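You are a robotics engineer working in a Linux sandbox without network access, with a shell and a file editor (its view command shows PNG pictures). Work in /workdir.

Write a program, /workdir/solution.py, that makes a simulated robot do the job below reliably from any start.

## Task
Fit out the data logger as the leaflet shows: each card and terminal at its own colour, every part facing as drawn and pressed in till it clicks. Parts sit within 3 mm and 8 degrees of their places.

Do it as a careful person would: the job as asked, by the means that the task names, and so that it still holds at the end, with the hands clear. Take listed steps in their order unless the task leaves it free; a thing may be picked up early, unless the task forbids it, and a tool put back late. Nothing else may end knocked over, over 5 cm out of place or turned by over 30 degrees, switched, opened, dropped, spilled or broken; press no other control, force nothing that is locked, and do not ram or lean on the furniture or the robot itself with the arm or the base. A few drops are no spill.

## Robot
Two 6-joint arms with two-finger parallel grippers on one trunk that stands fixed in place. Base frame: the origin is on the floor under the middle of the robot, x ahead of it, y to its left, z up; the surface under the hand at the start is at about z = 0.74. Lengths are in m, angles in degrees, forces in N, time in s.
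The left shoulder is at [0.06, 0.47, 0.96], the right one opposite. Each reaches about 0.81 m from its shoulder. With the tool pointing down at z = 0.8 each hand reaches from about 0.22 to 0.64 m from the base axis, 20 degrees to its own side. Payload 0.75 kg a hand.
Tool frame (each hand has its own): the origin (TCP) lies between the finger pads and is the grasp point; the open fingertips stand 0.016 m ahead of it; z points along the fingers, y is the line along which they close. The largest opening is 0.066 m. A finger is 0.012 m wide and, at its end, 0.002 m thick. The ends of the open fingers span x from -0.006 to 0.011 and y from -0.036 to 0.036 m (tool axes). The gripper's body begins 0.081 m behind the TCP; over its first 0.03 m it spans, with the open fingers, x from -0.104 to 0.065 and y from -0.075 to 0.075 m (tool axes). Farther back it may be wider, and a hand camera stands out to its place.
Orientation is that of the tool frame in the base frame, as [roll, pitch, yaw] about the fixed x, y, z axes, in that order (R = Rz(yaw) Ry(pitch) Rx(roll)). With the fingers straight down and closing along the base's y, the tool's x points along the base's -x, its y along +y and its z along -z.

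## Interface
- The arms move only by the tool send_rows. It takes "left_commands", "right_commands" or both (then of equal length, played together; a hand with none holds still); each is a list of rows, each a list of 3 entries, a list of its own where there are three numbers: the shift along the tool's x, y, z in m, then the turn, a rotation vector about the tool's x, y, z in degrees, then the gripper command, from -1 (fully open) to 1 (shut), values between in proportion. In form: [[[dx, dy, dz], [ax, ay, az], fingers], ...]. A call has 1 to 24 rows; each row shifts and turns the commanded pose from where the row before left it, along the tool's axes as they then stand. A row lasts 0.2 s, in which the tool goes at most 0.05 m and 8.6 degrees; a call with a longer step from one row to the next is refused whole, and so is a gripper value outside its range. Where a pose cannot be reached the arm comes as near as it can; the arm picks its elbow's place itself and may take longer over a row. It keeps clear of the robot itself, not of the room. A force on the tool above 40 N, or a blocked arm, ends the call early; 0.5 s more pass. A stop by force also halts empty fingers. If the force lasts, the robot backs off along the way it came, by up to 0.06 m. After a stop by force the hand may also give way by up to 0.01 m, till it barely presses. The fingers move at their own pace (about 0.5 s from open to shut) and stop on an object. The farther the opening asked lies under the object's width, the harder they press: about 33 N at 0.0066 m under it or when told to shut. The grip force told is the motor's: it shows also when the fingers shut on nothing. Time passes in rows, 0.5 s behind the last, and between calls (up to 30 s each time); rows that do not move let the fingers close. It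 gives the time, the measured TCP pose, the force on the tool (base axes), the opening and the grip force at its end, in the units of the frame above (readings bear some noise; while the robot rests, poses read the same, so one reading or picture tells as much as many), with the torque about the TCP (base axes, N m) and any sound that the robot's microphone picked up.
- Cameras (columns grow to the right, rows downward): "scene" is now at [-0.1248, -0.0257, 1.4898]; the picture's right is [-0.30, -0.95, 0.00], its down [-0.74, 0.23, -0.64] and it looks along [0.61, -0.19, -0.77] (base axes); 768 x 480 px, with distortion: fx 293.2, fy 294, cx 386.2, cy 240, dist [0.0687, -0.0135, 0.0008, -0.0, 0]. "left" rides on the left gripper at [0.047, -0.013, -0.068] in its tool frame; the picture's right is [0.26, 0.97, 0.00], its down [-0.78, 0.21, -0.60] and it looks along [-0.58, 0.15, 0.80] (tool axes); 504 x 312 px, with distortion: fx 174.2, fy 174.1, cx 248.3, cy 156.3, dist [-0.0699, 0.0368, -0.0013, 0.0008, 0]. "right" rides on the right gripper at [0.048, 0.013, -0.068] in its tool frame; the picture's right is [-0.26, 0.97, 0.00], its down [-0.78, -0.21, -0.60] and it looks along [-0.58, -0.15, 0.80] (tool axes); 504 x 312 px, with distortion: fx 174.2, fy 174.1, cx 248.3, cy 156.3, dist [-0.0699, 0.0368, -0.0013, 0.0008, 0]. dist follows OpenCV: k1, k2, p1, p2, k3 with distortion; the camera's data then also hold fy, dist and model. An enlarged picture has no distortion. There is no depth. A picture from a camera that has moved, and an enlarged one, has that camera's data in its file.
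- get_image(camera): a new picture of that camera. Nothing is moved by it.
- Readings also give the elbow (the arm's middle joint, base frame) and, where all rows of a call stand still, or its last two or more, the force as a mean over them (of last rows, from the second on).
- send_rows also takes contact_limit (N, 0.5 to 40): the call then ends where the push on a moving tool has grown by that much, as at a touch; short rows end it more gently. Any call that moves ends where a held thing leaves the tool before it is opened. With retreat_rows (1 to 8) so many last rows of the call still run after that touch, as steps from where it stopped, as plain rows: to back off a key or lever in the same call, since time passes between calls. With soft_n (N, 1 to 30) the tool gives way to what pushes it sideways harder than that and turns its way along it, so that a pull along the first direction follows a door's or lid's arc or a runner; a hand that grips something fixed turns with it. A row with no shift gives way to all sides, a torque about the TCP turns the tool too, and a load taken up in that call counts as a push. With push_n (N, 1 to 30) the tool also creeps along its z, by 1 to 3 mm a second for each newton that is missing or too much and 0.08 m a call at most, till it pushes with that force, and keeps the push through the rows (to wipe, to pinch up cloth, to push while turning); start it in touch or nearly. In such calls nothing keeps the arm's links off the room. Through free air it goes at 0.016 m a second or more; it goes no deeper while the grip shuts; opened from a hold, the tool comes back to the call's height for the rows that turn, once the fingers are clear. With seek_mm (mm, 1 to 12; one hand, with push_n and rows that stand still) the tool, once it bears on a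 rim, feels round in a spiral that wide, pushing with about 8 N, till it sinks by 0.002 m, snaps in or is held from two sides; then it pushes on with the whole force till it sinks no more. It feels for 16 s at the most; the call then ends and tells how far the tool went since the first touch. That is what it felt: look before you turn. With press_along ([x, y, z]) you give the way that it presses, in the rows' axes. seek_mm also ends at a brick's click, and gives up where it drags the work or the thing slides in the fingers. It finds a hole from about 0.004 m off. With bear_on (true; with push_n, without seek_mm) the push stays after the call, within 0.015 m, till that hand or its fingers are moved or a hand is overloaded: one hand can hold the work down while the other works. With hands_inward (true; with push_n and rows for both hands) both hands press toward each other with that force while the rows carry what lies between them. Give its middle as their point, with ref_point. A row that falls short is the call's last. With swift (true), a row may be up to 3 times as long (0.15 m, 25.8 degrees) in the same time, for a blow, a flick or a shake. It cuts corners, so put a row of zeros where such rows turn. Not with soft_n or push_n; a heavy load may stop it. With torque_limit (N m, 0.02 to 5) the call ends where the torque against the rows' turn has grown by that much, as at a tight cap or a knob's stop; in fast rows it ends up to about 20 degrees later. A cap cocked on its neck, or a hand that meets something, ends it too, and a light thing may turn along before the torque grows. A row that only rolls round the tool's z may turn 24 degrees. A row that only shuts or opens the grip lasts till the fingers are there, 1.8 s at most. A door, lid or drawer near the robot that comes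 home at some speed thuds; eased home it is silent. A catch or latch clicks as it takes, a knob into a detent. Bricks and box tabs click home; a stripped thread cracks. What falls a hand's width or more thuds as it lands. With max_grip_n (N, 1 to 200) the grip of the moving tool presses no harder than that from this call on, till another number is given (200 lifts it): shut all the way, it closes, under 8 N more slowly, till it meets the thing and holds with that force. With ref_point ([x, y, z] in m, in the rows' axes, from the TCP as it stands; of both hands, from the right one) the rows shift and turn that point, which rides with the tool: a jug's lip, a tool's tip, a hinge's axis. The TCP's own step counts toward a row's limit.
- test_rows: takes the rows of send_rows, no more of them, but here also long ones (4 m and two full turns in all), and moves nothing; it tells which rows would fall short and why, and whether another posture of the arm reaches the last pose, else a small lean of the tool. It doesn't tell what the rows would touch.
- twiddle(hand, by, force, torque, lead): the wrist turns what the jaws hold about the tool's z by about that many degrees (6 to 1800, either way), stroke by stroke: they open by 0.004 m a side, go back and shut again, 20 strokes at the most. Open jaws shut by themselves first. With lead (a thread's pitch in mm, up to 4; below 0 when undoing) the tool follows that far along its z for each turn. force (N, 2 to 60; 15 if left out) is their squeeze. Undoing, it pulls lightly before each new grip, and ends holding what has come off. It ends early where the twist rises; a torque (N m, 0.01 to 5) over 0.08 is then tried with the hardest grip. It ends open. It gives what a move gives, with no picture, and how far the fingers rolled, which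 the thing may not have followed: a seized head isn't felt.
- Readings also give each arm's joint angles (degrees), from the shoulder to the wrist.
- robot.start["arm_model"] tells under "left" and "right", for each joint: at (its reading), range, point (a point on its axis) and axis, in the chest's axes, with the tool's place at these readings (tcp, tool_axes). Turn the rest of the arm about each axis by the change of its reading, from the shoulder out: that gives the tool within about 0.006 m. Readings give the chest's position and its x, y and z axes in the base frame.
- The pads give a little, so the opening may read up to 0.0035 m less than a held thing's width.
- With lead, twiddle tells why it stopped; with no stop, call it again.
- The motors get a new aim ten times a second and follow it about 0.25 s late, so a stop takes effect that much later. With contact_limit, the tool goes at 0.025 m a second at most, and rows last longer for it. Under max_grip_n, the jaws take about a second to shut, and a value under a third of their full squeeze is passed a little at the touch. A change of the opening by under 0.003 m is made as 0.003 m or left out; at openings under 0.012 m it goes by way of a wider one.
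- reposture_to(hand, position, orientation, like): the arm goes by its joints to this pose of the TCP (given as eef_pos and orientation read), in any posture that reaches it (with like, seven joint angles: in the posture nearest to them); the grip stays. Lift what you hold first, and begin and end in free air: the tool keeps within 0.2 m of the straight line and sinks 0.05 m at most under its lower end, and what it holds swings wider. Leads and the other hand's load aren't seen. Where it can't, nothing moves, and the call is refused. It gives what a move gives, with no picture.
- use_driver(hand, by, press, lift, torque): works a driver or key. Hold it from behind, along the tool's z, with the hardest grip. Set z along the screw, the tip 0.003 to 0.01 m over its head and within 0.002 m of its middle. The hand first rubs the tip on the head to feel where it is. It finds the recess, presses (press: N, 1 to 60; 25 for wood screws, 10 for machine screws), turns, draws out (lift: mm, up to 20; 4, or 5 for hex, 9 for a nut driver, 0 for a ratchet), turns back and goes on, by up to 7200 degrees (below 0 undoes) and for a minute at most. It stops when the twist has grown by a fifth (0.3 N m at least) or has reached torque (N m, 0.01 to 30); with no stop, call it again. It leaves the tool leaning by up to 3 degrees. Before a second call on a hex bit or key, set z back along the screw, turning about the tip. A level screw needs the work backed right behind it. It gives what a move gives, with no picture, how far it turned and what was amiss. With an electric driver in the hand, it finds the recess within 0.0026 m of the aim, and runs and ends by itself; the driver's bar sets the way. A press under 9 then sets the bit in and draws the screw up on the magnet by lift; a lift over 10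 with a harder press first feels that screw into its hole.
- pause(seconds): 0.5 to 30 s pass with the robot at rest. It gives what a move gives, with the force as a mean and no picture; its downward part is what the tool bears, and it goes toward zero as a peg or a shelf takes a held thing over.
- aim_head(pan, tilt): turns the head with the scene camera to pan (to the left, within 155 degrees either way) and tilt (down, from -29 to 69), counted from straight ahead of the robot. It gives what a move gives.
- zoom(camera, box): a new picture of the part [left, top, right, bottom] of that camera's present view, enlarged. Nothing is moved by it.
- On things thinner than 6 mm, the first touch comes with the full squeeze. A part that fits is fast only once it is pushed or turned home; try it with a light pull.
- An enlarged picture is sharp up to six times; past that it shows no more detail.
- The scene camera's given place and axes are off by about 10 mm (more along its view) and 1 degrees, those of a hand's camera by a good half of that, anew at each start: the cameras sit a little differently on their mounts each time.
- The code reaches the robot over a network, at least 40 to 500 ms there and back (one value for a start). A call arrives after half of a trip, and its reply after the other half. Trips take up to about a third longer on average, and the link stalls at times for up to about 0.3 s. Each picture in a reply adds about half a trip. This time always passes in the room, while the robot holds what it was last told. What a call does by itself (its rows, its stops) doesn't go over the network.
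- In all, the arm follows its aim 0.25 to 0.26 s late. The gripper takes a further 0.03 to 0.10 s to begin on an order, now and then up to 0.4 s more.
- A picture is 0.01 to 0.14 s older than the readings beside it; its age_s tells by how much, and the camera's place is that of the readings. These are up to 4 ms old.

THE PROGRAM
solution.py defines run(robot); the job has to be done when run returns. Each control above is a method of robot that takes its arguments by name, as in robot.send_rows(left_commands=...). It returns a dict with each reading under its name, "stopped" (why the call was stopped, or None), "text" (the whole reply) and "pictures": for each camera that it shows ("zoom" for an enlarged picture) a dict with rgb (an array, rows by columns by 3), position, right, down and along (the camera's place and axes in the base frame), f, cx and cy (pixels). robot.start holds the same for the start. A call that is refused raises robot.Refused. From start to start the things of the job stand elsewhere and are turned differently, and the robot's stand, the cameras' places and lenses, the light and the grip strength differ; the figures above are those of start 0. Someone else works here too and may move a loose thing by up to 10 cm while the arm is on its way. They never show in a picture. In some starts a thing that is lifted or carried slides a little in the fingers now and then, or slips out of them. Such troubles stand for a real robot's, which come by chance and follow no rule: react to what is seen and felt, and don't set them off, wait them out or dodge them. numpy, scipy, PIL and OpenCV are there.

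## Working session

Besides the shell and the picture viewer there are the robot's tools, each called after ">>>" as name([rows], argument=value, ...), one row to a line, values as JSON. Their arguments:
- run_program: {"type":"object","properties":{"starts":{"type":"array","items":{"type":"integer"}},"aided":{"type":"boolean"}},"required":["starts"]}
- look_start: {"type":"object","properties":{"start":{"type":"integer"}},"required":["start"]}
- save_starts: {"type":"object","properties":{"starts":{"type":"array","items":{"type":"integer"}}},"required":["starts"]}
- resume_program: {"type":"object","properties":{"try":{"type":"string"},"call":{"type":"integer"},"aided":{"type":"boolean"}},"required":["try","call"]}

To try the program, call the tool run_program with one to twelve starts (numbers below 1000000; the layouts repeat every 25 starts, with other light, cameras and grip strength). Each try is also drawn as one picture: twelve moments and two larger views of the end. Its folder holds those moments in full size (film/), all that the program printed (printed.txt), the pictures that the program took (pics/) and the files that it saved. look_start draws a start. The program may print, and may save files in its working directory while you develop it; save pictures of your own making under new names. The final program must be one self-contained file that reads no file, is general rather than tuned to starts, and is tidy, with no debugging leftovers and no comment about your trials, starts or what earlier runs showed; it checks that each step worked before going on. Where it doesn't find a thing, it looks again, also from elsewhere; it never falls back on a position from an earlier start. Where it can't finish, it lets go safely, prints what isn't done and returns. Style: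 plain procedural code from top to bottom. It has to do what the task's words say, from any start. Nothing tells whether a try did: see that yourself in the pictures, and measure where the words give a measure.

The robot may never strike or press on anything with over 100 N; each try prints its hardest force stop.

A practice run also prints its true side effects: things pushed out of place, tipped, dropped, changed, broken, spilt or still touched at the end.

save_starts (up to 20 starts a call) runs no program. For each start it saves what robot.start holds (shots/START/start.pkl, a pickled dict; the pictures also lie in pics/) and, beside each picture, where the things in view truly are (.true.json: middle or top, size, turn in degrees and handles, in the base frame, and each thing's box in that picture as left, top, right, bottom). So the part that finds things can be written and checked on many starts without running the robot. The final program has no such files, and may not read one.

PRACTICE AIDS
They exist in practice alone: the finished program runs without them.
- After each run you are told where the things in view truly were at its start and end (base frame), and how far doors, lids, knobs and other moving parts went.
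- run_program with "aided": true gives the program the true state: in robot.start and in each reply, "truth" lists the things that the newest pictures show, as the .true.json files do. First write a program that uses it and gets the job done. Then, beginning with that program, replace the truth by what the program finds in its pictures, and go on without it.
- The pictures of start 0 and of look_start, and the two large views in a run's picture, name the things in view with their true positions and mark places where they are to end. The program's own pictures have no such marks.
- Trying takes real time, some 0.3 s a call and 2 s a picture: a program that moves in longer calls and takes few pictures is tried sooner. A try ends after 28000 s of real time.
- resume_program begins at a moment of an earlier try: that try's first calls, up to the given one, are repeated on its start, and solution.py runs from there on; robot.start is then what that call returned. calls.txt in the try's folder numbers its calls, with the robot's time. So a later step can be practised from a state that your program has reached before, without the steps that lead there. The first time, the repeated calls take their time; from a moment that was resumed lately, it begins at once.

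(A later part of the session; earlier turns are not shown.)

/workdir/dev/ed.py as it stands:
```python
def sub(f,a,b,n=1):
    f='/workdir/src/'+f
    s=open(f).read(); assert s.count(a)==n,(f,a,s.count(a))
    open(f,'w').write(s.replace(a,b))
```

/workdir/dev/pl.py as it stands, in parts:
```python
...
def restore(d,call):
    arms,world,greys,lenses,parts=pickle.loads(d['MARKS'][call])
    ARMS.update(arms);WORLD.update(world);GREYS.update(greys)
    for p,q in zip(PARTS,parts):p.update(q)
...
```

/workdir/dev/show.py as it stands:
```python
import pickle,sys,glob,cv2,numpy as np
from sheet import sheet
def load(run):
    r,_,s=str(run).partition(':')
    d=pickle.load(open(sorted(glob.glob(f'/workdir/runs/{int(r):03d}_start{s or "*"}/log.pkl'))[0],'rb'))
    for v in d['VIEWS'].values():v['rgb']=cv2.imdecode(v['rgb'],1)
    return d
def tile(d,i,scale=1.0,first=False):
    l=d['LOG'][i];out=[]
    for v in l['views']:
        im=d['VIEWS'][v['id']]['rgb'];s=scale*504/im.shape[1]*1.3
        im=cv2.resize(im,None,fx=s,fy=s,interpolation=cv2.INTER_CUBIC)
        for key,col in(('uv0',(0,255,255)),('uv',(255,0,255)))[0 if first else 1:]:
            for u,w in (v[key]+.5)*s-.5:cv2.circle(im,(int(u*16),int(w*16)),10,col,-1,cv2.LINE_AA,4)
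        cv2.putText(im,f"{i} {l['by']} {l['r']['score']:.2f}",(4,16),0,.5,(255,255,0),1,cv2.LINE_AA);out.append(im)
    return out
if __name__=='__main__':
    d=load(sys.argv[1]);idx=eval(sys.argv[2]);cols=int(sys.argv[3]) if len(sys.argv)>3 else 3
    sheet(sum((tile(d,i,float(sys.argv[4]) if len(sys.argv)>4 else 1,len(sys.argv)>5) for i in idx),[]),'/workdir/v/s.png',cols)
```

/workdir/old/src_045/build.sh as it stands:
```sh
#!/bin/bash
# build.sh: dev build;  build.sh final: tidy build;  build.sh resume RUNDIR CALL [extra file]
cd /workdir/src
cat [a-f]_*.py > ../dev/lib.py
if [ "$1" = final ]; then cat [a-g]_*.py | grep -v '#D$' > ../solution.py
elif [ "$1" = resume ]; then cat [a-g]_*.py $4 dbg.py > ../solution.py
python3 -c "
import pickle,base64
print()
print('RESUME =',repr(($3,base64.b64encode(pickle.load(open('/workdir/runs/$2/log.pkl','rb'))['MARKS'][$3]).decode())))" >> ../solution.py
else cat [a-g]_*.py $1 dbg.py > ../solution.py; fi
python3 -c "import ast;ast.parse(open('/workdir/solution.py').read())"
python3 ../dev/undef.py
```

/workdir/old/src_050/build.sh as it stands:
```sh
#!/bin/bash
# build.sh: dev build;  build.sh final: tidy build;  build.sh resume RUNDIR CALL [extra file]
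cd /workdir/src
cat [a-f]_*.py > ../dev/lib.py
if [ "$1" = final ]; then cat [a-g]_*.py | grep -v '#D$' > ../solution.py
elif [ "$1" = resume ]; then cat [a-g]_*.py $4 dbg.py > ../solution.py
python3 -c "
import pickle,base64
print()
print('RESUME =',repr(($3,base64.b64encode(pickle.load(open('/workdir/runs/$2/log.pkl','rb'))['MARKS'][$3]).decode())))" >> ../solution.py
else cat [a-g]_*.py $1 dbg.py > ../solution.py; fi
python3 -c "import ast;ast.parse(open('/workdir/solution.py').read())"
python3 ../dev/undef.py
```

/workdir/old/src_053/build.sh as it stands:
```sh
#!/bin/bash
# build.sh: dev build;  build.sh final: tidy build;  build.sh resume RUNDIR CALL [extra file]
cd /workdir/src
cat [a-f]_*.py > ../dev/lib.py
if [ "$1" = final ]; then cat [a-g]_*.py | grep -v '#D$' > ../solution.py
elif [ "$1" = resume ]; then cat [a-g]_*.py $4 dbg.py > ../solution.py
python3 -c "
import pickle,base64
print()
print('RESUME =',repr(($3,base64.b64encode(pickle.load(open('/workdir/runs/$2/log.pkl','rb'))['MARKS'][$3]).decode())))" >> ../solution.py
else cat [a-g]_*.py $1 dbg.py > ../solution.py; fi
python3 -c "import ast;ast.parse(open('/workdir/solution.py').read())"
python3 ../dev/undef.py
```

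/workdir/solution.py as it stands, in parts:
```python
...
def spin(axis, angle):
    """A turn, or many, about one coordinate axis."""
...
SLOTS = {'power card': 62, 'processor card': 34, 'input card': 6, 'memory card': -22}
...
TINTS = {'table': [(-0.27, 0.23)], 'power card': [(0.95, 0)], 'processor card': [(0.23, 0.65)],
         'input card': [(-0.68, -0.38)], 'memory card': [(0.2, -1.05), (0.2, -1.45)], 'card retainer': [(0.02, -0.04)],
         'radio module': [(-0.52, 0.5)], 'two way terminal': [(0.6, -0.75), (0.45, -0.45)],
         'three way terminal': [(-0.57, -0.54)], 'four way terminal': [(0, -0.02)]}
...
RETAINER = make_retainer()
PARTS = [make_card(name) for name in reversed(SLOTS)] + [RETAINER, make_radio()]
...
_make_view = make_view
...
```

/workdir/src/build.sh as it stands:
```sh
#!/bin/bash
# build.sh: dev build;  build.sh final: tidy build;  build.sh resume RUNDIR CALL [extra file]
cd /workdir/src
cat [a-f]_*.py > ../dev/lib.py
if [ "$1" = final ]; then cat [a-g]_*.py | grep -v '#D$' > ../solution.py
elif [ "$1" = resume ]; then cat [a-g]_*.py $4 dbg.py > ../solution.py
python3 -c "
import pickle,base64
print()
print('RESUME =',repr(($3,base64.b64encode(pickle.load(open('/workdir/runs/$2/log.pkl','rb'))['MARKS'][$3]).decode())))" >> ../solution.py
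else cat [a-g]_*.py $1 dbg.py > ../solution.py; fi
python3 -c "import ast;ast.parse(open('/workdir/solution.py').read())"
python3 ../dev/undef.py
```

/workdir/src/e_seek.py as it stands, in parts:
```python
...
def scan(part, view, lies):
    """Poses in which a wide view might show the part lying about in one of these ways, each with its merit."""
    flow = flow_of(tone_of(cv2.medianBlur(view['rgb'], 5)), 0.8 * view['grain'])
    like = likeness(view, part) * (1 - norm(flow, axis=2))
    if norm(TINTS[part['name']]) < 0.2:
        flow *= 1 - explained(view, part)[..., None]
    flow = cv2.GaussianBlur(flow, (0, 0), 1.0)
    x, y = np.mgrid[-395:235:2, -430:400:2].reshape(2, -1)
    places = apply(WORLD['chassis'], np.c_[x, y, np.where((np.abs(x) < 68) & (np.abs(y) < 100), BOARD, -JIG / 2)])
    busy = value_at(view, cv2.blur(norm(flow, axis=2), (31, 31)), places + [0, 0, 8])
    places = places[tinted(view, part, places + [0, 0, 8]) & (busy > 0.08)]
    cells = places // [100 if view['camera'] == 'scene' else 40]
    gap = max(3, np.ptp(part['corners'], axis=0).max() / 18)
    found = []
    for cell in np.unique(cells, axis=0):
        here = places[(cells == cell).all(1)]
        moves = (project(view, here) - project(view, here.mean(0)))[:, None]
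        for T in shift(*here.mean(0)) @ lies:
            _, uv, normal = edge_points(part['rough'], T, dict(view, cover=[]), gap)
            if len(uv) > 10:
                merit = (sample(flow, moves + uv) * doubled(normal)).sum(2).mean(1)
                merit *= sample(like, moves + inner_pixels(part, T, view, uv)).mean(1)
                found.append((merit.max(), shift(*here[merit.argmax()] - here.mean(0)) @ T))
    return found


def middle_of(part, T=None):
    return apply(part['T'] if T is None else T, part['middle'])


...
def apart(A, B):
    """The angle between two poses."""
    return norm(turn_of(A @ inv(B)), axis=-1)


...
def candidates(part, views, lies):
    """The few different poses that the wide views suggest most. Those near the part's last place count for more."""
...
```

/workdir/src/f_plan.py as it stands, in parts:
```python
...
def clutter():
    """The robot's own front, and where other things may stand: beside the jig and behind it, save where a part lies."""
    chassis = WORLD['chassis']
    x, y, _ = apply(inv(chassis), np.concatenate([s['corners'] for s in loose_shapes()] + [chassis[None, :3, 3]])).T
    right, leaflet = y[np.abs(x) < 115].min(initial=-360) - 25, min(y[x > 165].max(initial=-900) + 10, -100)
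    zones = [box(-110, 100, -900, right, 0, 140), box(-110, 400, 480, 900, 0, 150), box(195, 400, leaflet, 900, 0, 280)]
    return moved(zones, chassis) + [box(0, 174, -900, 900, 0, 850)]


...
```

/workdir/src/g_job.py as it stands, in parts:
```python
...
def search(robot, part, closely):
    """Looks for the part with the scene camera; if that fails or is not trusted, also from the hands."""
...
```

```bash
cd /workdir; awk '/== three way/{exit} 1' runs/054_start75/printed.txt | cut -c1-170 | head -70
```

```text
== two way terminal
-- call 619 cpu 1
 [0] [1]  scores two way terminal [0.02]
  scores two way terminal [-0.03  0.08  0.37  0.36  0.24  0.14  0.08  0.28  0.35  0.39  0.3   0.26  0.42  0.46]
  scores two way terminal [0.48 0.58 0.55 0.5  0.41 0.4  0.44 0.19 0.4  0.46 0.13 0.42 0.17 0.52]
    twins [3.7 0.  0.6 0. ]
  found two way terminal 0.56 [774.2  99.7 750.4] [-69.  27.  15.] False 3.1
  plan two way terminal inf inf (0, 0) home
-- call 630 cpu 22
 [95] [96]  scores two way terminal [0.54]
    twins [6.7 0.  0.7 0. ]
  found two way terminal 0.54 [774.5  99.6 750.2] [-69.  27.  15.] False 6.0
  travel left [28. 41. 61. -2. 57. -2.] lift [0. 0. 0. 0.] short 0.0
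  scores two way terminal [0.1]
  scores two way terminal [0.44 0.59 0.14]
    twins [0.  0.  0.1 0.3]
  found two way terminal 0.63 [796.4  55.7 749.2] [-71. -43.  46.] False 0.2
  travel left [  0. -21. 118.  -4.  82.   1.] lift [0. 0. 0. 0.] short 0.0
  plan two way terminal inf inf (0, 0) home
```

```bash
cd /workdir/src; PYTHONPATH=../dev python3 - <<'E'
from ed import sub
sub('e_seek.py','''    if norm(TINTS[part['name']]) < 0.2:
        flow *= 1 - explained''','''    if part['name'] not in SLOTS:
        flow *= 1 - explained''')
E
./build.sh; cd ../dev; cat > rg.py <<'E'
from pl import *
import solution as S, glob, re
S.locate=S._locate
NAMES={p['name']:p for p in PARTS}
t0=time.time()
for f in sorted(glob.glob('/workdir/runs/04[57]_*/log.pkl')+glob.glob('/workdir/runs/05[03]_*/log.pkl'))[int(sys.argv[1])::2]:
    d=pickle.load(open(f,'rb'));run=f.split('/')[3];marks=sorted(d['MARKS'])
    restore(d,marks[0])
    ks=[k for k,v in d['VIEWS'].items() if v['camera']=='scene' and 850<v['f']<950 and v['call']<marks[0]][:2]
    views=[]
    for k in ks:
        v=dict(d['VIEWS'][k]);v['rgb']=cv2.imdecode(v['rgb'],1);views.append(S._make_view('scene',v,v['T']))
    true={p['name']:p['T'] for p in PARTS};lodged={p['name']:p['lodged'] for p in PARTS}
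    for p in PARTS:p.update(T=None,lodged=False)
    out=[]
    for part in sorted(PARTS, key=lambda part: -norm(TINTS[part['name']])):
        T=true[part['name']]
        if part['name'] not in SLOTS and T is not None:
            size=np.ptp(part['corners'], axis=0).max()
            period = 180 if len(part['twins']) > 1 or len(part['homes']) > 1 else 360
            turns = spin(2, np.arange(0, period, min(12, 400 / size)))
            g=candidates(part, views, np.concatenate([turns @ rest for rest in part['rests']]))
            tw=part['twins'] if part is not RETAINER else inv(part['homes'][0])@np.array(part['homes'])
            ok=[i for i,U in enumerate(g) if norm(middle_of(part,U)-middle_of(part,T))<12 and apart(U@tw,T).min()<25]
            out.append(f"{part['name'][:5]} {ok[0] if ok else 'NONE'}/{len(g)}")
        part.update(T=T,lodged=lodged[part['name']])
    print(run,out,flush=True)
print(time.time()-t0)
E
export OMP_NUM_THREADS=1; python3 rg.py 0 > rg0.txt & python3 rg.py 1 > rg1.txt; wait; cat rg0.txt rg1.txt
```

```text
unused globals ['make_card', 'make_terminal']
Still running in the background as job /tmp/bash_jobs.1000/f4e5ea43ba9a (pid 14923).
```

```bash
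cd /workdir/dev; cat rg0.txt rg1.txt
```

```text
045_start25 ['two w 0/4', 'three 0/4', 'radio 0/6', 'card  0/14', 'four  0/8']
045_start34 ['two w 0/5', 'three 0/2', 'radio 0/6', 'card  0/14', 'four  0/14']
045_start36 ['two w 0/4', 'three 0/5', 'radio 0/6', 'card  0/2', 'four  0/14']
045_start40 ['two w 1/4', 'three 0/3', 'radio 0/5', 'card  0/6', 'four  0/12']
045_start42 ['two w 0/2', 'three 0/3', 'radio 0/4', 'card  0/9', 'four  0/14']
045_start44 ['two w 0/3', 'three 0/4', 'radio 1/6', 'card  0/9', 'four  0/14']
047_start47 ['two w 0/2', 'three 0/4', 'radio NONE/9', 'card  0/11', 'four  0/14']
047_start49 ['two w 0/6', 'three 0/3', 'radio 1/4', 'card  0/14', 'four  0/14']
047_start51 ['two w 0/3', 'three 0/4', 'radio 0/5', 'card  0/14', 'four  0/4']
047_start55 ['two w 1/2', 'three 0/3', 'radio 1/6', 'card  0/14', 'four  0/4']
047_start57 ['two w 0/3', 'three 0/2', 'radio 0/6', 'card  0/12', 'four  0/14']
047_start59 ['two w 0/3', 'three 0/3', 'radio 0/6', 'card  0/14', 'four  0/14']
050_start120 ['two w 0/2', 'three 0/3', 'radio 0/6', 'card  NONE/14', 'four  0/14']
050_start145 ['two w 0/3', 'three 0/3', 'radio 1/7', 'card  0/14', 'four  0/14']
050_start180 ['two w 1/2', 'three 0/3', 'radio 1/3', 'card  0/14', 'four  0/3']
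050_start62 ['two w NONE/6', 'three 0/6', 'radio 0/4', 'card  0/14', 'four  0/4']
050_start64 ['two w 0/2', 'three 0/5', 'radio NONE/8', 'card  0/11', 'four  0/4']
050_start80 ['two w 1/2', 'three 0/2', 'radio 0/4', 'card  10/14', 'four  0/3']
053_start170 ['two w 0/2', 'three 0/3', 'radio 0/6', 'card  1/14', 'four  0/14']
053_start66 ['two w 0/4', 'three 0/3', 'radio NONE/10', 'card  NONE/14', 'four  0/4']
053_start68 ['two w 0/2', 'three 0/2', 'radio 0/8', 'card  0/14', 'four  0/14']
053_start71 ['two w 0/3', 'three 0/4', 'radio 3/14', 'card  0/14', 'four  0/4']
053_start73 ['two w 0/3', 'three 0/4', 'radio 1/3', 'card  0/6', 'four  0/6']
053_start75 ['two w 0/5', 'three 0/3', 'radio 0/6', 'card  0/12', 'four  0/5']
794.7244007587433
045_start32 ['two w 0/2', 'three 0/2', 'radio 0/7', 'card  0/14', 'four  1/14']
045_start35 ['two w 0/4', 'three 0/2', 'radio 2/6', 'card  0/5', 'four  0/14']
045_start38 ['two w 0/2', 'three 0/3', 'radio 0/5', 'card  0/12', 'four  NONE/14']
045_start41 ['two w 0/2', 'three 0/3', 'radio NONE/12', 'card  0/14', 'four  0/7']
045_start43 ['two w 0/3', 'three 0/3', 'radio 0/7', 'card  0/14', 'four  0/14']
045_start46 ['two w 0/2', 'three 0/4', 'radio 0/14', 'card  0/12', 'four  0/4']
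047_start48 ['two w 0/2', 'three 0/6', 'radio 0/2', 'card  0/8', 'four  0/14']
047_start50 ['two w 0/6', 'three 0/3', 'radio 0/6', 'card  0/10', 'four  0/6']
047_start52 ['two w 0/4', 'three 0/6', 'radio 0/6', 'card  0/14', 'four  0/2']
047_start56 ['two w 0/4', 'three 0/5', 'radio 0/4', 'card  0/11', 'four  0/4']
047_start58 ['two w 0/3', 'three 0/3', 'radio 1/9', 'card  0/14', 'four  0/14']
047_start60 ['two w 0/5', 'three 0/2', 'radio 2/7', 'card  0/4', 'four  0/14']
050_start130 ['two w 1/3', 'three 0/2', 'radio 0/4', 'card  7/14', 'four  0/3']
050_start155 ['two w 1/2', 'three 0/3', 'radio 1/3', 'card  2/14', 'four  0/3']
050_start61 ['two w 0/5', 'three 0/5', 'radio 0/6', 'card  0/8', 'four  0/14']
050_start63 ['two w 0/3', 'three 0/3', 'radio 0/6', 'card  0/12', 'four  NONE/14']
050_start70 ['two w 0/3', 'three 0/3', 'radio 1/7', 'four  0/14']
050_start95 ['two w 0/3', 'three 0/3', 'radio 0/11', 'four  0/14']
053_start65 ['two w 1/3', 'three 0/3', 'radio 0/4', 'card  0/8', 'four  0/14']
053_start67 ['two w 0/3', 'three 0/4', 'radio 0/4', 'card  0/5', 'four  0/14']
053_start69 ['two w 0/4', 'three 0/3', 'radio 0/6', 'card  0/9', 'four  0/14']
053_start72 ['two w 0/3', 'three 0/4', 'radio NONE/10', 'card  0/12', 'four  0/14']
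053_start74 ['two w 0/6', 'three 0/3', 'radio 0/6', 'card  0/14', 'four  0/14']
053_start76 ['two w 0/2', 'three 0/4', 'radio 0/4', 'card  0/14', 'four  0/14']
736.6736993789673
```

```bash
cd /workdir/dev; cat > rg2.py <<'E'
from pl import *
import solution as S, glob, re
S.locate=S._locate
NAMES={p['name']:p for p in PARTS}
ex=S.explained
for run,name in (('047_start47',5),('050_start64',5),('053_start66',5),('045_start41',5),('053_start72',5),('053_start71',5),('050_start62',6),('045_start38',8)):
    d=pickle.load(open(f'/workdir/runs/{run}/log.pkl','rb'));marks=sorted(d['MARKS'])
    restore(d,marks[0])
    ks=[k for k,v in d['VIEWS'].items() if v['camera']=='scene' and 850<v['f']<950 and v['call']<marks[0]][:2]
    views=[]
    for k in ks:
        v=dict(d['VIEWS'][k]);v['rgb']=cv2.imdecode(v['rgb'],1);views.append(S._make_view('scene',v,v['T']))
    part=PARTS[name];T=part['T'];part['T']=None
    print(run,part['name'],marks[0],middle_of(part,T).round(),[l for l in open(f'/workdir/runs/{run}/printed.txt') if 'found '+part['name'] in l][0].strip())
    size=np.ptp(part['corners'], axis=0).max()
    period = 180 if len(part['twins']) > 1 or len(part['homes']) > 1 else 360
    turns = spin(2, np.arange(0, period, min(12, 400 / size)))
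    for e in (ex,lambda v,p:np.zeros(v['rgb'].shape[:2],np.uint8)):
        S.explained=e
        g=candidates(part, views, np.concatenate([turns @ rest for rest in part['rests']]))
        print('   ',[(int(norm(middle_of(part,U)-middle_of(part,T))),int(apart(U@part['twins'],T).min())) for U in g])
E
time python3 rg2.py
```

```text
047_start47 radio module 117 [ 341. -250.  753.] found radio module 0.57 [642.3 -97.9 760.1] [-62.  80. -80.] False inf
    [(341, 103), (341, 179), (357, 133), (358, 111), (365, 79), (364, 90), (370, 91), (363, 179)]
    [(341, 112), (340, 179), (358, 111), (355, 133), (343, 66), (340, 79), (367, 179), (367, 179), (339, 116), (364, 82), (366, 91), (340, 179)]
050_start64 radio module 75 [ 341. -250.  749.] found radio module 0.75 [ 678.6 -102.4  752.1] [-70. -68.  68.] False inf
    [(366, 95), (366, 160), (363, 94), (354, 108), (363, 148), (362, 177), (382, 96)]
    [(367, 98), (365, 94), (352, 95), (383, 159), (365, 154), (384, 37), (382, 96), (350, 109), (361, 160), (381, 143)]
053_start66 radio module 73 [ 341. -250.  754.] found radio module 0.67 [625.5 -89.4 760.1] [-63.  79. -79.] False inf
    [(331, 133), (308, 141), (346, 101), (348, 179), (346, 142), (343, 179), (331, 179), (348, 125), (351, 95), (307, 179)]
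    [(331, 133), (331, 179), (332, 44), (335, 179), (344, 153), (346, 101), (310, 117), (320, 101)]
045_start41 radio module 80 [ 342. -251.  754.] found radio module 0.64 [641.7 -77.9 760.2] [-63.  79. -78.] False inf
    [(349, 133), (364, 153), (349, 179), (367, 125), (365, 102), (346, 179), (365, 36), (368, 179)]
    [(349, 125), (349, 179), (353, 141), (368, 102), (367, 179), (330, 179), (352, 45), (327, 158)]
053_start72 radio module 120 [330.  60. 751.] found radio module 0.52 [655.8 -95.6 760.1] [-62.  80. -80.] False inf
    [(366, 179), (385, 96), (384, 143), (365, 45), (383, 127), (390, 155), (386, 70), (388, 179), (368, 144), (367, 90)]
    [(365, 45), (365, 179), (385, 96), (385, 149), (368, 179), (383, 127), (368, 135), (363, 12), (367, 92), (388, 105), (386, 179)]
053_start71 radio module 31 [ 613. -303.  757.] found radio module 0.53 [ 613.  -302.6  756.5] [-59.  70. -50.] False inf
    [(1, 19), (14, 162), (2, 161), (19, 119), (2, 162), (21, 106), (3, 155), (23, 97), (21, 161), (10, 155), (29, 104), (27, 108), (29, 123), (29, 123)]
    [(3, 19), (2, 161), (14, 123), (5, 162), (14, 157), (21, 155), (3, 43), (19, 119), (19, 140), (22, 92), (27, 106), (26, 83), (10, 151), (13, 107)]
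050_start62 two way terminal 30 [ 418. -209.  751.] found two way terminal 0.77 [ 417.5 -209.1  751.1] [ 71. -54. 120.] False 0.0
    [(4, 27), (9, 72), (5, 70), (6, 80), (5, 98), (7, 71)]
    [(3, 27), (4, 73), (6, 70), (6, 80), (8, 98)]
045_start38 four way terminal 36 [ 424. -359.  750.] found four way terminal 0.71 [ 424.  -359.   750.2] [-53. -49. -83.] False 26.9
    [(2, 27), (449, 90), (6, 74), (224, 66), (433, 90), (448, 95), (468, 103), (209, 102), (489, 66), (161, 44), (224, 26), (469, 91), (492, 76), (220, 106)]
    [(310, 88), (327, 103), (339, 65), (2, 27), (351, 106), (323, 85), (438, 24), (161, 74), (219, 74), (161, 93), (324, 26), (221, 93), (327, 91), (170, 65)]
real	0m50.499s
user	0m54.803s
sys	0m0.663s
```

```bash
cd /workdir/dev; cat > rg3.py <<'E'
from pl import *
import solution as S, glob, re
S.locate=S._locate
ex=S.explained
for run,name in (('047_start47',5),('050_start64',5),('053_start66',5),('045_start41',5),('053_start72',5),('053_start71',5)):
    d=pickle.load(open(f'/workdir/runs/{run}/log.pkl','rb'));marks=sorted(d['MARKS'])
    restore(d,marks[0])
    ks=[k for k,v in d['VIEWS'].items() if v['camera']=='scene' and 850<v['f']<950 and v['call']<marks[0]][:2]
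    views=[]
    for k in ks:
        v=dict(d['VIEWS'][k]);v['rgb']=cv2.imdecode(v['rgb'],1);views.append(S._make_view('scene',v,v['T']))
    part=PARTS[name];part['T']=None
    l=max((l for l in d['LOG'] if l['by']=='confirm' and l['part']==part['name'] and d['VIEWS'][l['views'][0]['id']]['call']<28),key=lambda l:l['r']['score']);T=l['r']['T']
    print(run,middle_of(part,T).round(),round(l['r']['score'],2))
    size=np.ptp(part['corners'], axis=0).max()
    turns = spin(2, np.arange(0, 360, min(12, 400 / size)))
    for e in (ex,lambda v,p:np.zeros(v['rgb'].shape[:2],np.uint8)):
        S.explained=e
        g=candidates(part, views, np.concatenate([turns @ rest for rest in part['rests']]))
        print('   ',[(int(norm(middle_of(part,U)-middle_of(part,T))),int(apart(U@part['twins'],T).min())) for U in g])
E
time python3 rg3.py; cd ../src; ./build.sh resume 053_start75 619
```

```text
047_start47 [647. -98. 756.] 0.57
    [(0, 1), (0, 179), (20, 91), (20, 179), (24, 25), (26, 121), (29, 164), (22, 178)]
    [(0, 7), (2, 179), (20, 179), (18, 91), (2, 170), (2, 25), (26, 179), (26, 178), (11, 172), (23, 172), (28, 117), (2, 179)]
050_start64 [ 676. -102.  755.] 0.74
    [(1, 6), (1, 179), (5, 179), (14, 89), (5, 167), (4, 151), (17, 179)]
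    [(2, 14), (5, 179), (15, 91), (17, 176), (3, 175), (18, 90), (17, 179), (18, 172), (9, 179), (17, 176)]
053_start66 [629. -90. 756.] 0.69
    [(1, 1), (36, 9), (19, 176), (21, 179), (19, 91), (18, 179), (1, 179), (21, 7), (25, 124), (36, 179)]
    [(1, 1), (1, 179), (4, 177), (5, 179), (20, 91), (19, 176), (36, 15), (11, 176)]
045_start41 [647. -78. 755.] 0.68
    [(1, 1), (19, 90), (1, 179), (20, 6), (18, 176), (6, 179), (18, 168), (20, 179)]
    [(1, 6), (1, 179), (5, 90), (20, 176), (20, 179), (38, 179), (3, 177), (39, 26)]
053_start72 [658. -96. 758.] 0.54
    [(5, 179), (23, 91), (22, 176), (3, 1), (27, 173), (30, 125), (29, 24), (31, 178), (6, 169), (5, 96)]
    [(3, 1), (3, 179), (23, 91), (23, 177), (6, 178), (27, 173), (6, 178), (5, 33), (5, 94), (27, 131), (29, 178)]
053_start71 [ 611. -301.  759.] 0.58
    [(4, 19), (13, 160), (5, 161), (18, 118), (3, 161), (22, 104), (3, 157), (26, 98), (24, 162), (8, 157), (32, 105), (29, 109), (31, 123), (29, 125)]
    [(6, 19), (5, 161), (14, 125), (8, 161), (13, 156), (24, 156), (5, 41), (18, 118), (18, 138), (24, 93), (29, 104), (28, 84), (8, 153), (11, 108)]
unused globals ['make_card', 'make_terminal']
real	0m31.864s
user	0m34.931s
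sys	0m0.267s
```

>>> resume_program(try="053_start75", call=619)

```text
start 75: the program ran to its end; ended at 1581 s after 578 calls; force stops 0; side effects: none; picture: runs/055_start75/film.png
truly, at the start (base frame, m): power card middle [0.543, 0.137, 0.785], turned -90.0 degrees; processor card middle [0.543, 0.217, 0.785], turned -90.0 degrees; input card middle [0.543, 0.097, 0.785], turned -90.0 degrees; memory card middle [0.543, 0.177, 0.785], turned -90.0 degrees; card retainer middle [0.563, -0.31, 0.753], turned -121.0 degrees; radio module middle [0.524, -0.189, 0.76], turned 52.0 degrees; two way terminal middle [0.266, -0.13, 0.746], turned -87.0 degrees; three way terminal middle [0.428, -0.148, 0.754], turned 142.0 degrees; four way terminal middle [0.443, -0.279, 0.754], turned 50.0 degrees; red work t-shirt middle [0.527, -0.512, 0.784], its own corners (two of the hem, then the upper outer ends) [[0.433, -0.52, 0.743], [0.537, -0.494, 0.742], [0.446, -0.637, 0.752], [0.459, -0.453, 0.741]], the middle of its top edge [0.636, -0.544, 0.744], 12% lying open; logger chassis middle [0.543, -0.045, 0.793], turned -90.0 degrees; logger assembly jig middle [0.535, -0.045, 0.755], turned -90.0 degrees
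truly, at the end (base frame, m): power card middle [0.564, 0.017, 0.807], turned -90.0 degrees; processor card middle [0.564, -0.012, 0.807], turned -90.0 degrees; input card middle [0.564, -0.04, 0.808], turned -90.0 degrees; memory card middle [0.564, -0.067, 0.808], turned -90.0 degrees; card retainer middle [0.588, -0.025, 0.836], turned 90.0 degrees; radio module middle [0.572, -0.121, 0.795], turned -90.0 degrees; two way terminal middle [0.179, -0.144, 0.746], turned -81.0 degrees; three way terminal middle [0.494, -0.027, 0.782], turned -91.0 degrees; four way terminal middle [0.494, -0.079, 0.782], turned -90.0 degrees; red work t-shirt middle [0.527, -0.512, 0.784], its own corners (two of the hem, then the upper outer ends) [[0.433, -0.52, 0.743], [0.537, -0.494, 0.742], [0.446, -0.637, 0.752], [0.459, -0.453, 0.741]], the middle of its top edge [0.636, -0.544, 0.744], 12% lying open
                                                                                                                                                                                                                                                                                                                                                                                                                                                                                                                                                                                                                                                                                                                                                                                                                                                                                                                                                                                                                                                                                                                                                                                                                                                                                                                                                                                                                                                                                                                                                  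                                                                                                                                                                                                                                                                                                                                                                                                                                                                                                                                                                                                                                                                                                                                                                                                                                                                                                                                                                                  .
cpu 245 pictures 187 calls 1197 not done ['two way terminal']
```

```bash
cd /workdir; awk '/== three way/{exit} 1' runs/055_start75/printed.txt | grep -v "travel\|bearings\|chassis alone" | cut -c1-170 | head -70
```

```text
== two way terminal
-- call 619 cpu 1
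 [0] [1]  scores two way terminal [0.02]
  scores two way terminal [-0.09  0.    0.2   0.    0.11 -0.02  0.07]
  scores two way terminal [ 0.    0.15  0.02  0.17  0.08  0.11  0.1   0.02  0.11 -0.09  0.07  0.08  0.09]
 [48]  scores two way terminal [0.   0.   0.05 0.24 0.05 0.06]
  scores two way terminal [ 0.05 -0.02  0.06  0.23  0.03  0.09]
 [75]  scores two way terminal [-0.11 -0.08 -0.11  0.09 -0.01  0.05]
  scores two way terminal [ 0.    0.   -0.07  0.   -0.06 -0.03  0.   -0.08 -0.06]
 [106]  scores two way terminal [ 0.04  0.14 -0.03  0.09  0.06  0.15]
  scores two way terminal [ 0.15  0.25  0.21  0.1  -0.08  0.05  0.08  0.06  0.15 -0.02]
 [145]  scores two way terminal [0.38 0.51 0.41 0.33 0.46 0.35]
    twins [-9.8 -9.4  0.   0. ]
  found two way terminal 0.56 [ 178.6 -149.6  752.1] [  11. -177.    4.] False 0.0
 [169] [170] [171] [172] [173]  seen [-6.   5.1 -3.5  2.9 -2.3  1.6] [0.26 0.38 0.27 0.7  0.3 ] 0.74
    twins [  0.   -9.6 -14.3 -24.5]
  plan two way terminal inf inf (0, 0) home
-- call 678 cpu 38
 [175] [176]  scores two way terminal [0.03]
  scores two way terminal [ 0.07  0.04  0.11  0.01  0.04 -0.03]
  scores two way terminal [ 0.08  0.11  0.1   0.12  0.05  0.    0.12  0.12 -0.05  0.1   0.08]
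 [215]  scores two way terminal [-0.05 -0.03  0.04 -0.08  0.23 -0.01]
  scores two way terminal [ 0.05  0.25 -0.02  0.19  0.02  0.25]
 [247]  scores two way terminal [0.42 0.31 0.04 0.1  0.11 0.03]
  scores two way terminal [0.49 0.06 0.39 0.08 0.24 0.29]
    twins [0. 0. 0. 0.]
  found two way terminal 0.49 [490.   23.6 779.7] [-85. -64.  80.] False 0.0
 [295] [296] [297] [298] [299]  seen [-0.4 -5.3 -7.8 -0.2  2.5 -1.1] [0.19 0.31 0.16 0.26 0.19] 0.36
-- call 709 cpu 65
 [300] [301]  scores two way terminal [0.21]
  scores two way terminal [ 0.14 -0.02  0.05 -0.14  0.12  0.06 -0.04  0.13]
  scores two way terminal [0.1  0.19 0.   0.23 0.09 0.03 0.1  0.   0.   0.2  0.04 0.18]
 [350]  scores two way terminal [ 0.02  0.    0.17  0.   -0.09  0.  ]
  scores two way terminal [ 0.15  0.01 -0.07  0.1   0.03  0.11 -0.04]
 [379]  scores two way terminal [ 0.08  0.09 -0.04  0.02  0.    0.09]
  scores two way terminal [-0.03  0.    0.08  0.03  0.    0.  ]
 [405]  scores two way terminal [ 0.04 -0.09 -0.04  0.07  0.03 -0.1 ]
  scores two way terminal [0.04 0.01 0.16 0.12 0.07 0.02 0.19 0.12]
 [438]  scores two way terminal [0.43 0.43 0.43 0.43 0.51 0.47]
  scores two way terminal [0.49 0.39 0.38 0.47 0.39 0.43]
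    twins [-9.8 -9.7  0.   0. ]
  found two way terminal 0.54 [ 178.7 -149.3  752. ] [  12. -177.    3.] False 0.0
 [486] [487] [488] [489] [490]  seen [-6.   5.6 -3.3  2.4 -2.8  0.6] [0.3  0.34 0.27 0.69 0.28] 0.73
    twins [  0.  -10.  -12.3 -23. ]
  plan two way terminal inf inf (0, 0) home
```

```bash
cd /workdir/src; sed -i 's/box(0, 174, -900, 900, 0, 850)/box(0, 185, -900, 900, 0, 855)/' f_plan.py; ./build.sh resume 053_start73 783
```

```text
unused globals ['make_card', 'make_terminal']
```

>>> resume_program(try="053_start73", call=783)

```text
start 73: the program ran to its end; ended at 1420 s after 329 calls; force stops 0; side effects: none; picture: runs/056_start73/film.png
truly, at the start (base frame, m): power card middle [0.543, 0.187, 0.785], turned -90.0 degrees; processor card middle [0.543, 0.267, 0.785], turned -90.0 degrees; input card middle [0.543, 0.147, 0.785], turned -90.0 degrees; memory card middle [0.543, 0.227, 0.785], turned -90.0 degrees; card retainer middle [0.618, -0.268, 0.753], turned -65.0 degrees; radio module middle [0.446, 0.135, 0.76], turned 174.0 degrees; two way terminal middle [0.449, -0.212, 0.754], turned -57.0 degrees; three way terminal middle [0.416, -0.128, 0.754], turned -33.0 degrees; four way terminal middle [0.495, -0.274, 0.754], turned 16.0 degrees; logger chassis middle [0.543, 0.005, 0.793], turned -90.0 degrees; logger assembly jig middle [0.535, 0.005, 0.755], turned -90.0 degrees; red work t-shirt middle [0.527, -0.462, 0.784], its own corners (two of the hem, then the upper outer ends) [[0.433, -0.47, 0.743], [0.537, -0.444, 0.742], [0.446, -0.587, 0.752], [0.459, -0.403, 0.741]], the middle of its top edge [0.636, -0.494, 0.744], 12% lying open
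truly, at the end (base frame, m): power card middle [0.565, 0.066, 0.808], turned -89.0 degrees; processor card middle [0.565, 0.038, 0.807], turned -91.0 degrees; input card middle [0.565, 0.01, 0.807], turned -91.0 degrees; memory card middle [0.565, -0.018, 0.807], turned -90.0 degrees; card retainer middle [0.589, 0.024, 0.836], turned -90.0 degrees; radio module middle [0.573, -0.072, 0.795], turned -90.0 degrees; two way terminal middle [0.495, 0.066, 0.782], turned -90.0 degrees; three way terminal middle [0.495, 0.022, 0.782], turned -90.0 degrees; four way terminal middle [0.495, -0.03, 0.782], turned -90.0 degrees; red work t-shirt middle [0.527, -0.462, 0.784], its own corners (two of the hem, then the upper outer ends) [[0.433, -0.47, 0.743], [0.537, -0.444, 0.742], [0.446, -0.587, 0.752], [0.459, -0.403, 0.741]], the middle of its top edge [0.636, -0.494, 0.744], 12% lying open
                                                                                                                                                                                                                                                                                                                                                                                                                                                                                                                                                                                                                                                                                                                                                                                                                                                                                                                                                                                                                                                                                                                                                                                                                                                                                                                                                                                                                                                                                                                                                       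                                                                                                                                                                                                                                                                                                                                                                                                                                                                                                                                                                                                                                                                                                                                                                                                                                                                                                                                                                                                 .
cpu 30 pictures 56 calls 1112 not done []
```

```bash
cd /workdir; python3 - <<'E'
import glob,re,collections,numpy as np
S=collections.defaultdict(list);low=[]
for f in sorted(glob.glob('runs/04[57]_*/printed.txt')+glob.glob('runs/05[03]_*/printed.txt')):
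    if '053_start7' in f and f[-13] in '35':continue
    for l in open(f):
        m=re.search(r'found ([a-z ]+) (0\.\d+) (\[.*?\]) (\[.*?\]) (\w+)',l)
        if m:
            S[m[1],m[5]].append(float(m[2]))
            if float(m[2])<0.54:low.append((m[1],float(m[2]),f.split('/')[1],m[3],m[4],m[5]))
for k,v in sorted(S.items()):print(k,len(v),np.percentile(v,[0,5,25,50]).round(2))
for l in sorted(low):print(*l)
E
```

```text
('card retainer', 'False') 178 [0.41 0.53 0.68 0.7 ]
('card retainer', 'True') 34 [0.69 0.73 0.77 0.8 ]
('four way terminal', 'False') 159 [0.52 0.61 0.69 0.72]
('input card', 'True') 104 [0.52 0.63 0.66 0.68]
('memory card', 'True') 106 [0.44 0.57 0.61 0.64]
('power card', 'True') 92 [0.65 0.67 0.69 0.71]
('processor card', 'True') 94 [0.63 0.65 0.7  0.73]
('radio module', 'False') 121 [0.52 0.57 0.68 0.73]
('three way terminal', 'False') 147 [0.57 0.67 0.72 0.75]
('three way terminal', 'True') 1 [0.79 0.79 0.79 0.79]
('two way terminal', 'False') 152 [0.41 0.54 0.7  0.75]
card retainer 0.41 050_start145 [489.8 199.7 756.8] [  1. -10.   0.] False
card retainer 0.42 050_start120 [ 620.3 -146.2  759.3] [ -1. -41.   4.] False
card retainer 0.42 050_start120 [ 629.5 -147.4  752.5] [ -2. -42.   3.] False
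card retainer 0.42 050_start95 [ 642.  -143.9  754.2] [ -4. 100.   3.] False
card retainer 0.43 050_start120 [ 629.8 -147.5  752.2] [ -2. -42.   3.] False
card retainer 0.43 050_start120 [ 630.3 -148.3  751.9] [ -2. -42.   3.] False
card retainer 0.45 050_start145 [489.9 199.3 756.4] [  1. -10.   0.] False
card retainer 0.52 050_start145 [759.6 206.7 760. ] [ 76.  50. -74.] False
card retainer 0.52 053_start76 [ 658.9 -208.9  753.3] [ -24.   -0. -168.] False
card retainer 0.53 050_start70 [ 653.2 -148.8  750.9] [-176.  -12.   33.] False
four way terminal 0.52 047_start57 [331.7 -56.8 748.7] [  -7. -109.    1.] False
four way terminal 0.53 047_start57 [335.  -60.4 747.1] [ 61. -70.  70.] False
input card 0.52 053_start74 [544.1  -4.6 819. ] [ 0. -2.  0.] True
input card 0.53 047_start58 [561.5   5.5 820.7] [-1. -1.  0.] True
memory card 0.44 050_start63 [546.5  -7.1 821.2] [ 0. -2.  1.] True
memory card 0.5 050_start155 [558.4 -11.9 821.3] [ 0. -3. -0.] True
radio module 0.52 045_start46 [ 597.  -321.1  756.4] [-59.  75. -55.] False
radio module 0.52 053_start72 [655.4 -95.6 760.1] [-62.  80. -79.] False
radio module 0.52 053_start72 [655.8 -95.6 760.1] [-62.  80. -80.] False
radio module 0.53 053_start71 [ 613.  -302.6  756.5] [-59.  70. -50.] False
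two way terminal 0.41 047_start47 [321.    4.8 751.8] [  1.  -0. -91.] False
two way terminal 0.42 050_start64 [325.1   4.2 751.6] [ -1.  -1. -61.] False
two way terminal 0.47 047_start57 [ 342.4 -149.3  751.7] [ -0.  -1. -92.] False
two way terminal 0.48 045_start38 [330.4 -59.5 751.9] [ -1.  -1. -92.] False
two way terminal 0.48 047_start56 [ 336.7 -154.7  751.6] [  -1.    0. -106.] False
two way terminal 0.5 047_start58 [331.3 -57.5 751.8] [ -0.  -1. -90.] False
two way terminal 0.51 050_start155 [330.6  56.5 748. ] [ 29. 109. 111.] False
two way terminal 0.53 047_start56 [497.5  54.1 777.4] [-131.   -7. -104.] False
```

```bash
cd /workdir; python3 - <<'E'
import glob,re,collections,numpy as np
S=collections.defaultdict(list);low=[];N=collections.defaultdict(list);H=collections.defaultdict(list)
for f in sorted(glob.glob('runs/04[57]_*/printed.txt')+glob.glob('runs/05[03]_*/printed.txt')):
    if '053_start7' in f and f[-13] in '35' or 'start145' in f:continue
    part=None;run=f.split('/')[1];cnt=collections.Counter()
    for l in open(f):
        if l.startswith('== '):part=l[3:].strip()
        if l.startswith('-- call'):cnt[part]+=1
        m=re.search(r'seen (\[.*?\]) \[(.*?)\] (0\.\d+)',l)
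        if m:
            me=max(map(float,m[2].split()));a=float(m[3]);S[part].append((me,a))
            if me<0.52 or a<0.36:low.append((str(part),me,a,run,m[1]))
        m=re.search(r'held \[.*?\] (0\.\d+)',l)
        if m:H[part].append(float(m[1]))
    for p,c in cnt.items():N[p].append((c,run))
for k,v in S.items():print(k,len(v),np.percentile(v,[0,5,25,50],axis=0).T.round(2).tolist(),'held',np.percentile(H[k],[0,2,10,50]).round(2))
for l in sorted(low):print(*l)
for p,v in N.items():print(p,collections.Counter(c for c,_ in v),sorted(v,reverse=True)[:3])
E
```

```text
memory card 59 [[0.64, 0.68, 0.73, 0.76], [0.64, 0.69, 0.74, 0.76]] held [0.26 0.58 0.63 0.71]
input card 56 [[0.56, 0.64, 0.7, 0.73], [0.58, 0.62, 0.68, 0.72]] held [0.29 0.44 0.61 0.69]
processor card 47 [[0.62, 0.66, 0.7, 0.74], [0.64, 0.69, 0.72, 0.74]] held [0.36 0.57 0.62 0.7 ]
power card 45 [[0.58, 0.66, 0.69, 0.72], [0.64, 0.68, 0.73, 0.75]] held [0.28 0.5  0.64 0.73]
card retainer 128 [[0.08, 0.49, 0.7, 0.79], [0.03, 0.35, 0.63, 0.74]] held [0.02 0.38 0.58 0.76]
radio module 67 [[0.08, 0.21, 0.61, 0.66], [0.09, 0.28, 0.66, 0.71]] held [0.2  0.47 0.54 0.61]
two way terminal 136 [[0.04, 0.61, 0.66, 0.68], [0.03, 0.45, 0.54, 0.66]] held [0.11 0.45 0.51 0.6 ]
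three way terminal 148 [[0.05, 0.62, 0.66, 0.7], [0.05, 0.49, 0.6, 0.68]] held [0.1  0.44 0.52 0.61]
four way terminal 127 [[0.06, 0.56, 0.63, 0.66], [0.1, 0.44, 0.52, 0.6]] held [0.03 0.39 0.5  0.59]
None 7 [[0.55, 0.56, 0.6, 0.63], [0.6, 0.61, 0.64, 0.65]] held [0.16 0.18 0.23 0.36]
card retainer 0.08 0.03 045_start38 [  3.2 -10.3  -2.8  -0.7  -0.    2.6]
card retainer 0.19 0.05 050_start80 [-6.6 -0.3 -4.  -4.5 -4.4 -6.6]
card retainer 0.21 0.15 047_start55 [-8.9 -6.4 -7.7 -0.1 -0.8 -6.9]
card retainer 0.24 0.3 045_start42 [-16.9  -0.6   3.1   7.7  -2.3  -0.3]
card retainer 0.27 0.15 050_start120 [-2.3 -4.4 -3.8 -0.6  0.  -0.9]
card retainer 0.27 0.26 050_start120 [ 0.7  2.5 -2.3  0.4 -2.8  1.1]
card retainer 0.48 0.36 050_start95 [ 3.6 -1.4 -2.3  1.4  2.6  1.5]
card retainer 0.56 0.35 047_start55 [ 1.5 -1.3 -4.6 -1.   6.5  0.1]
four way terminal 0.06 0.1 047_start60 [28.2 13.5  9.2  0.1  3.1 -4.2]
four way terminal 0.42 0.43 047_start57 [ 1.1 -1.7  3.2  2.5  6.7  2.9]
four way terminal 0.48 0.44 053_start69 [-1.4 -0.4 -3.   0.6  0.5 -0.1]
radio module 0.08 0.09 053_start66 [ 1.2  0.9  0.7  0.1 -2.4  0.7]
radio module 0.1 0.1 053_start67 [-7.5 10.4  8.8 -3.2  1.9 -4.3]
radio module 0.12 0.17 047_start59 [14.4 -2.7 11.8  1.7 -0.8  5.4]
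radio module 0.2 0.27 045_start44 [ 6.4 -1.3 -2.5  3.4 -5.9  3.3]
radio module 0.22 0.32 053_start74 [-9.9 12.9 19.2 -3.1 -2.1  1.1]
radio module 0.26 0.3 045_start46 [ 3.6 21.3 16.4  2.3  1.5 -2.3]
radio module 0.3 0.37 045_start44 [ 3.7 -0.7 -2.4  4.  -8.  -5.3]
radio module 0.49 0.58 047_start48 [-1.9  0.7  1.7  0.  -0.1 -0.2]
three way terminal 0.05 0.05 045_start34 [-0.5  0.2 -0.4 -0.4 -0.6 -0. ]
three way terminal 0.06 0.06 047_start50 [0.9 5.  3.7 1.1 4.5 1.1]
two way terminal 0.04 0.03 050_start120 [ 0.1 -0.  -0.3 -0.5 -1.5  1.8]
two way terminal 0.13 0.12 045_start32 [-7.1 -5.6 14.4  1.  -1.2  1.7]
two way terminal 0.36 0.36 047_start56 [ 3.   6.4 -1.1 -2.9  0.9 -8.4]
two way terminal 0.5 0.27 045_start40 [18.1  7.7 13.3 -0.6  1.8 -0.8]
two way terminal 0.64 0.27 050_start180 [19.9  3.7 12.9 -1.7 -3.6  4.6]
memory card Counter({1: 31, 2: 14}) [(2, '053_start74'), (2, '050_start80'), (2, '050_start63')]
input card Counter({1: 33, 2: 12}) [(2, '053_start74'), (2, '050_start80'), (2, '050_start63')]
processor card Counter({1: 43, 2: 2}) [(2, '047_start57'), (2, '045_start32'), (1, '053_start76')]
power card Counter({1: 45}) [(1, '053_start76'), (1, '053_start74'), (1, '053_start72')]
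card retainer Counter({2: 19, 3: 11, 4: 5, 6: 3, 5: 3, 1: 2, 20: 1, 13: 1}) [(20, '050_start62'), (13, '053_start170'), (6, '050_start95')]
radio module Counter({1: 25, 2: 13, 3: 4, 4: 1}) [(4, '047_start48'), (3, '053_start74'), (3, '053_start67')]
two way terminal Counter({2: 29, 3: 11, 4: 2, 5: 1}) [(5, '047_start56'), (4, '050_start155'), (4, '045_start32')]
three way terminal Counter({2: 31, 3: 9, 4: 2, 5: 1}) [(5, '045_start34'), (4, '047_start50'), (4, '045_start46')]
four way terminal Counter({2: 26, 3: 14, 8: 1, 4: 1, 5: 1}) [(8, '047_start57'), (5, '050_start70'), (4, '047_start60')]
```

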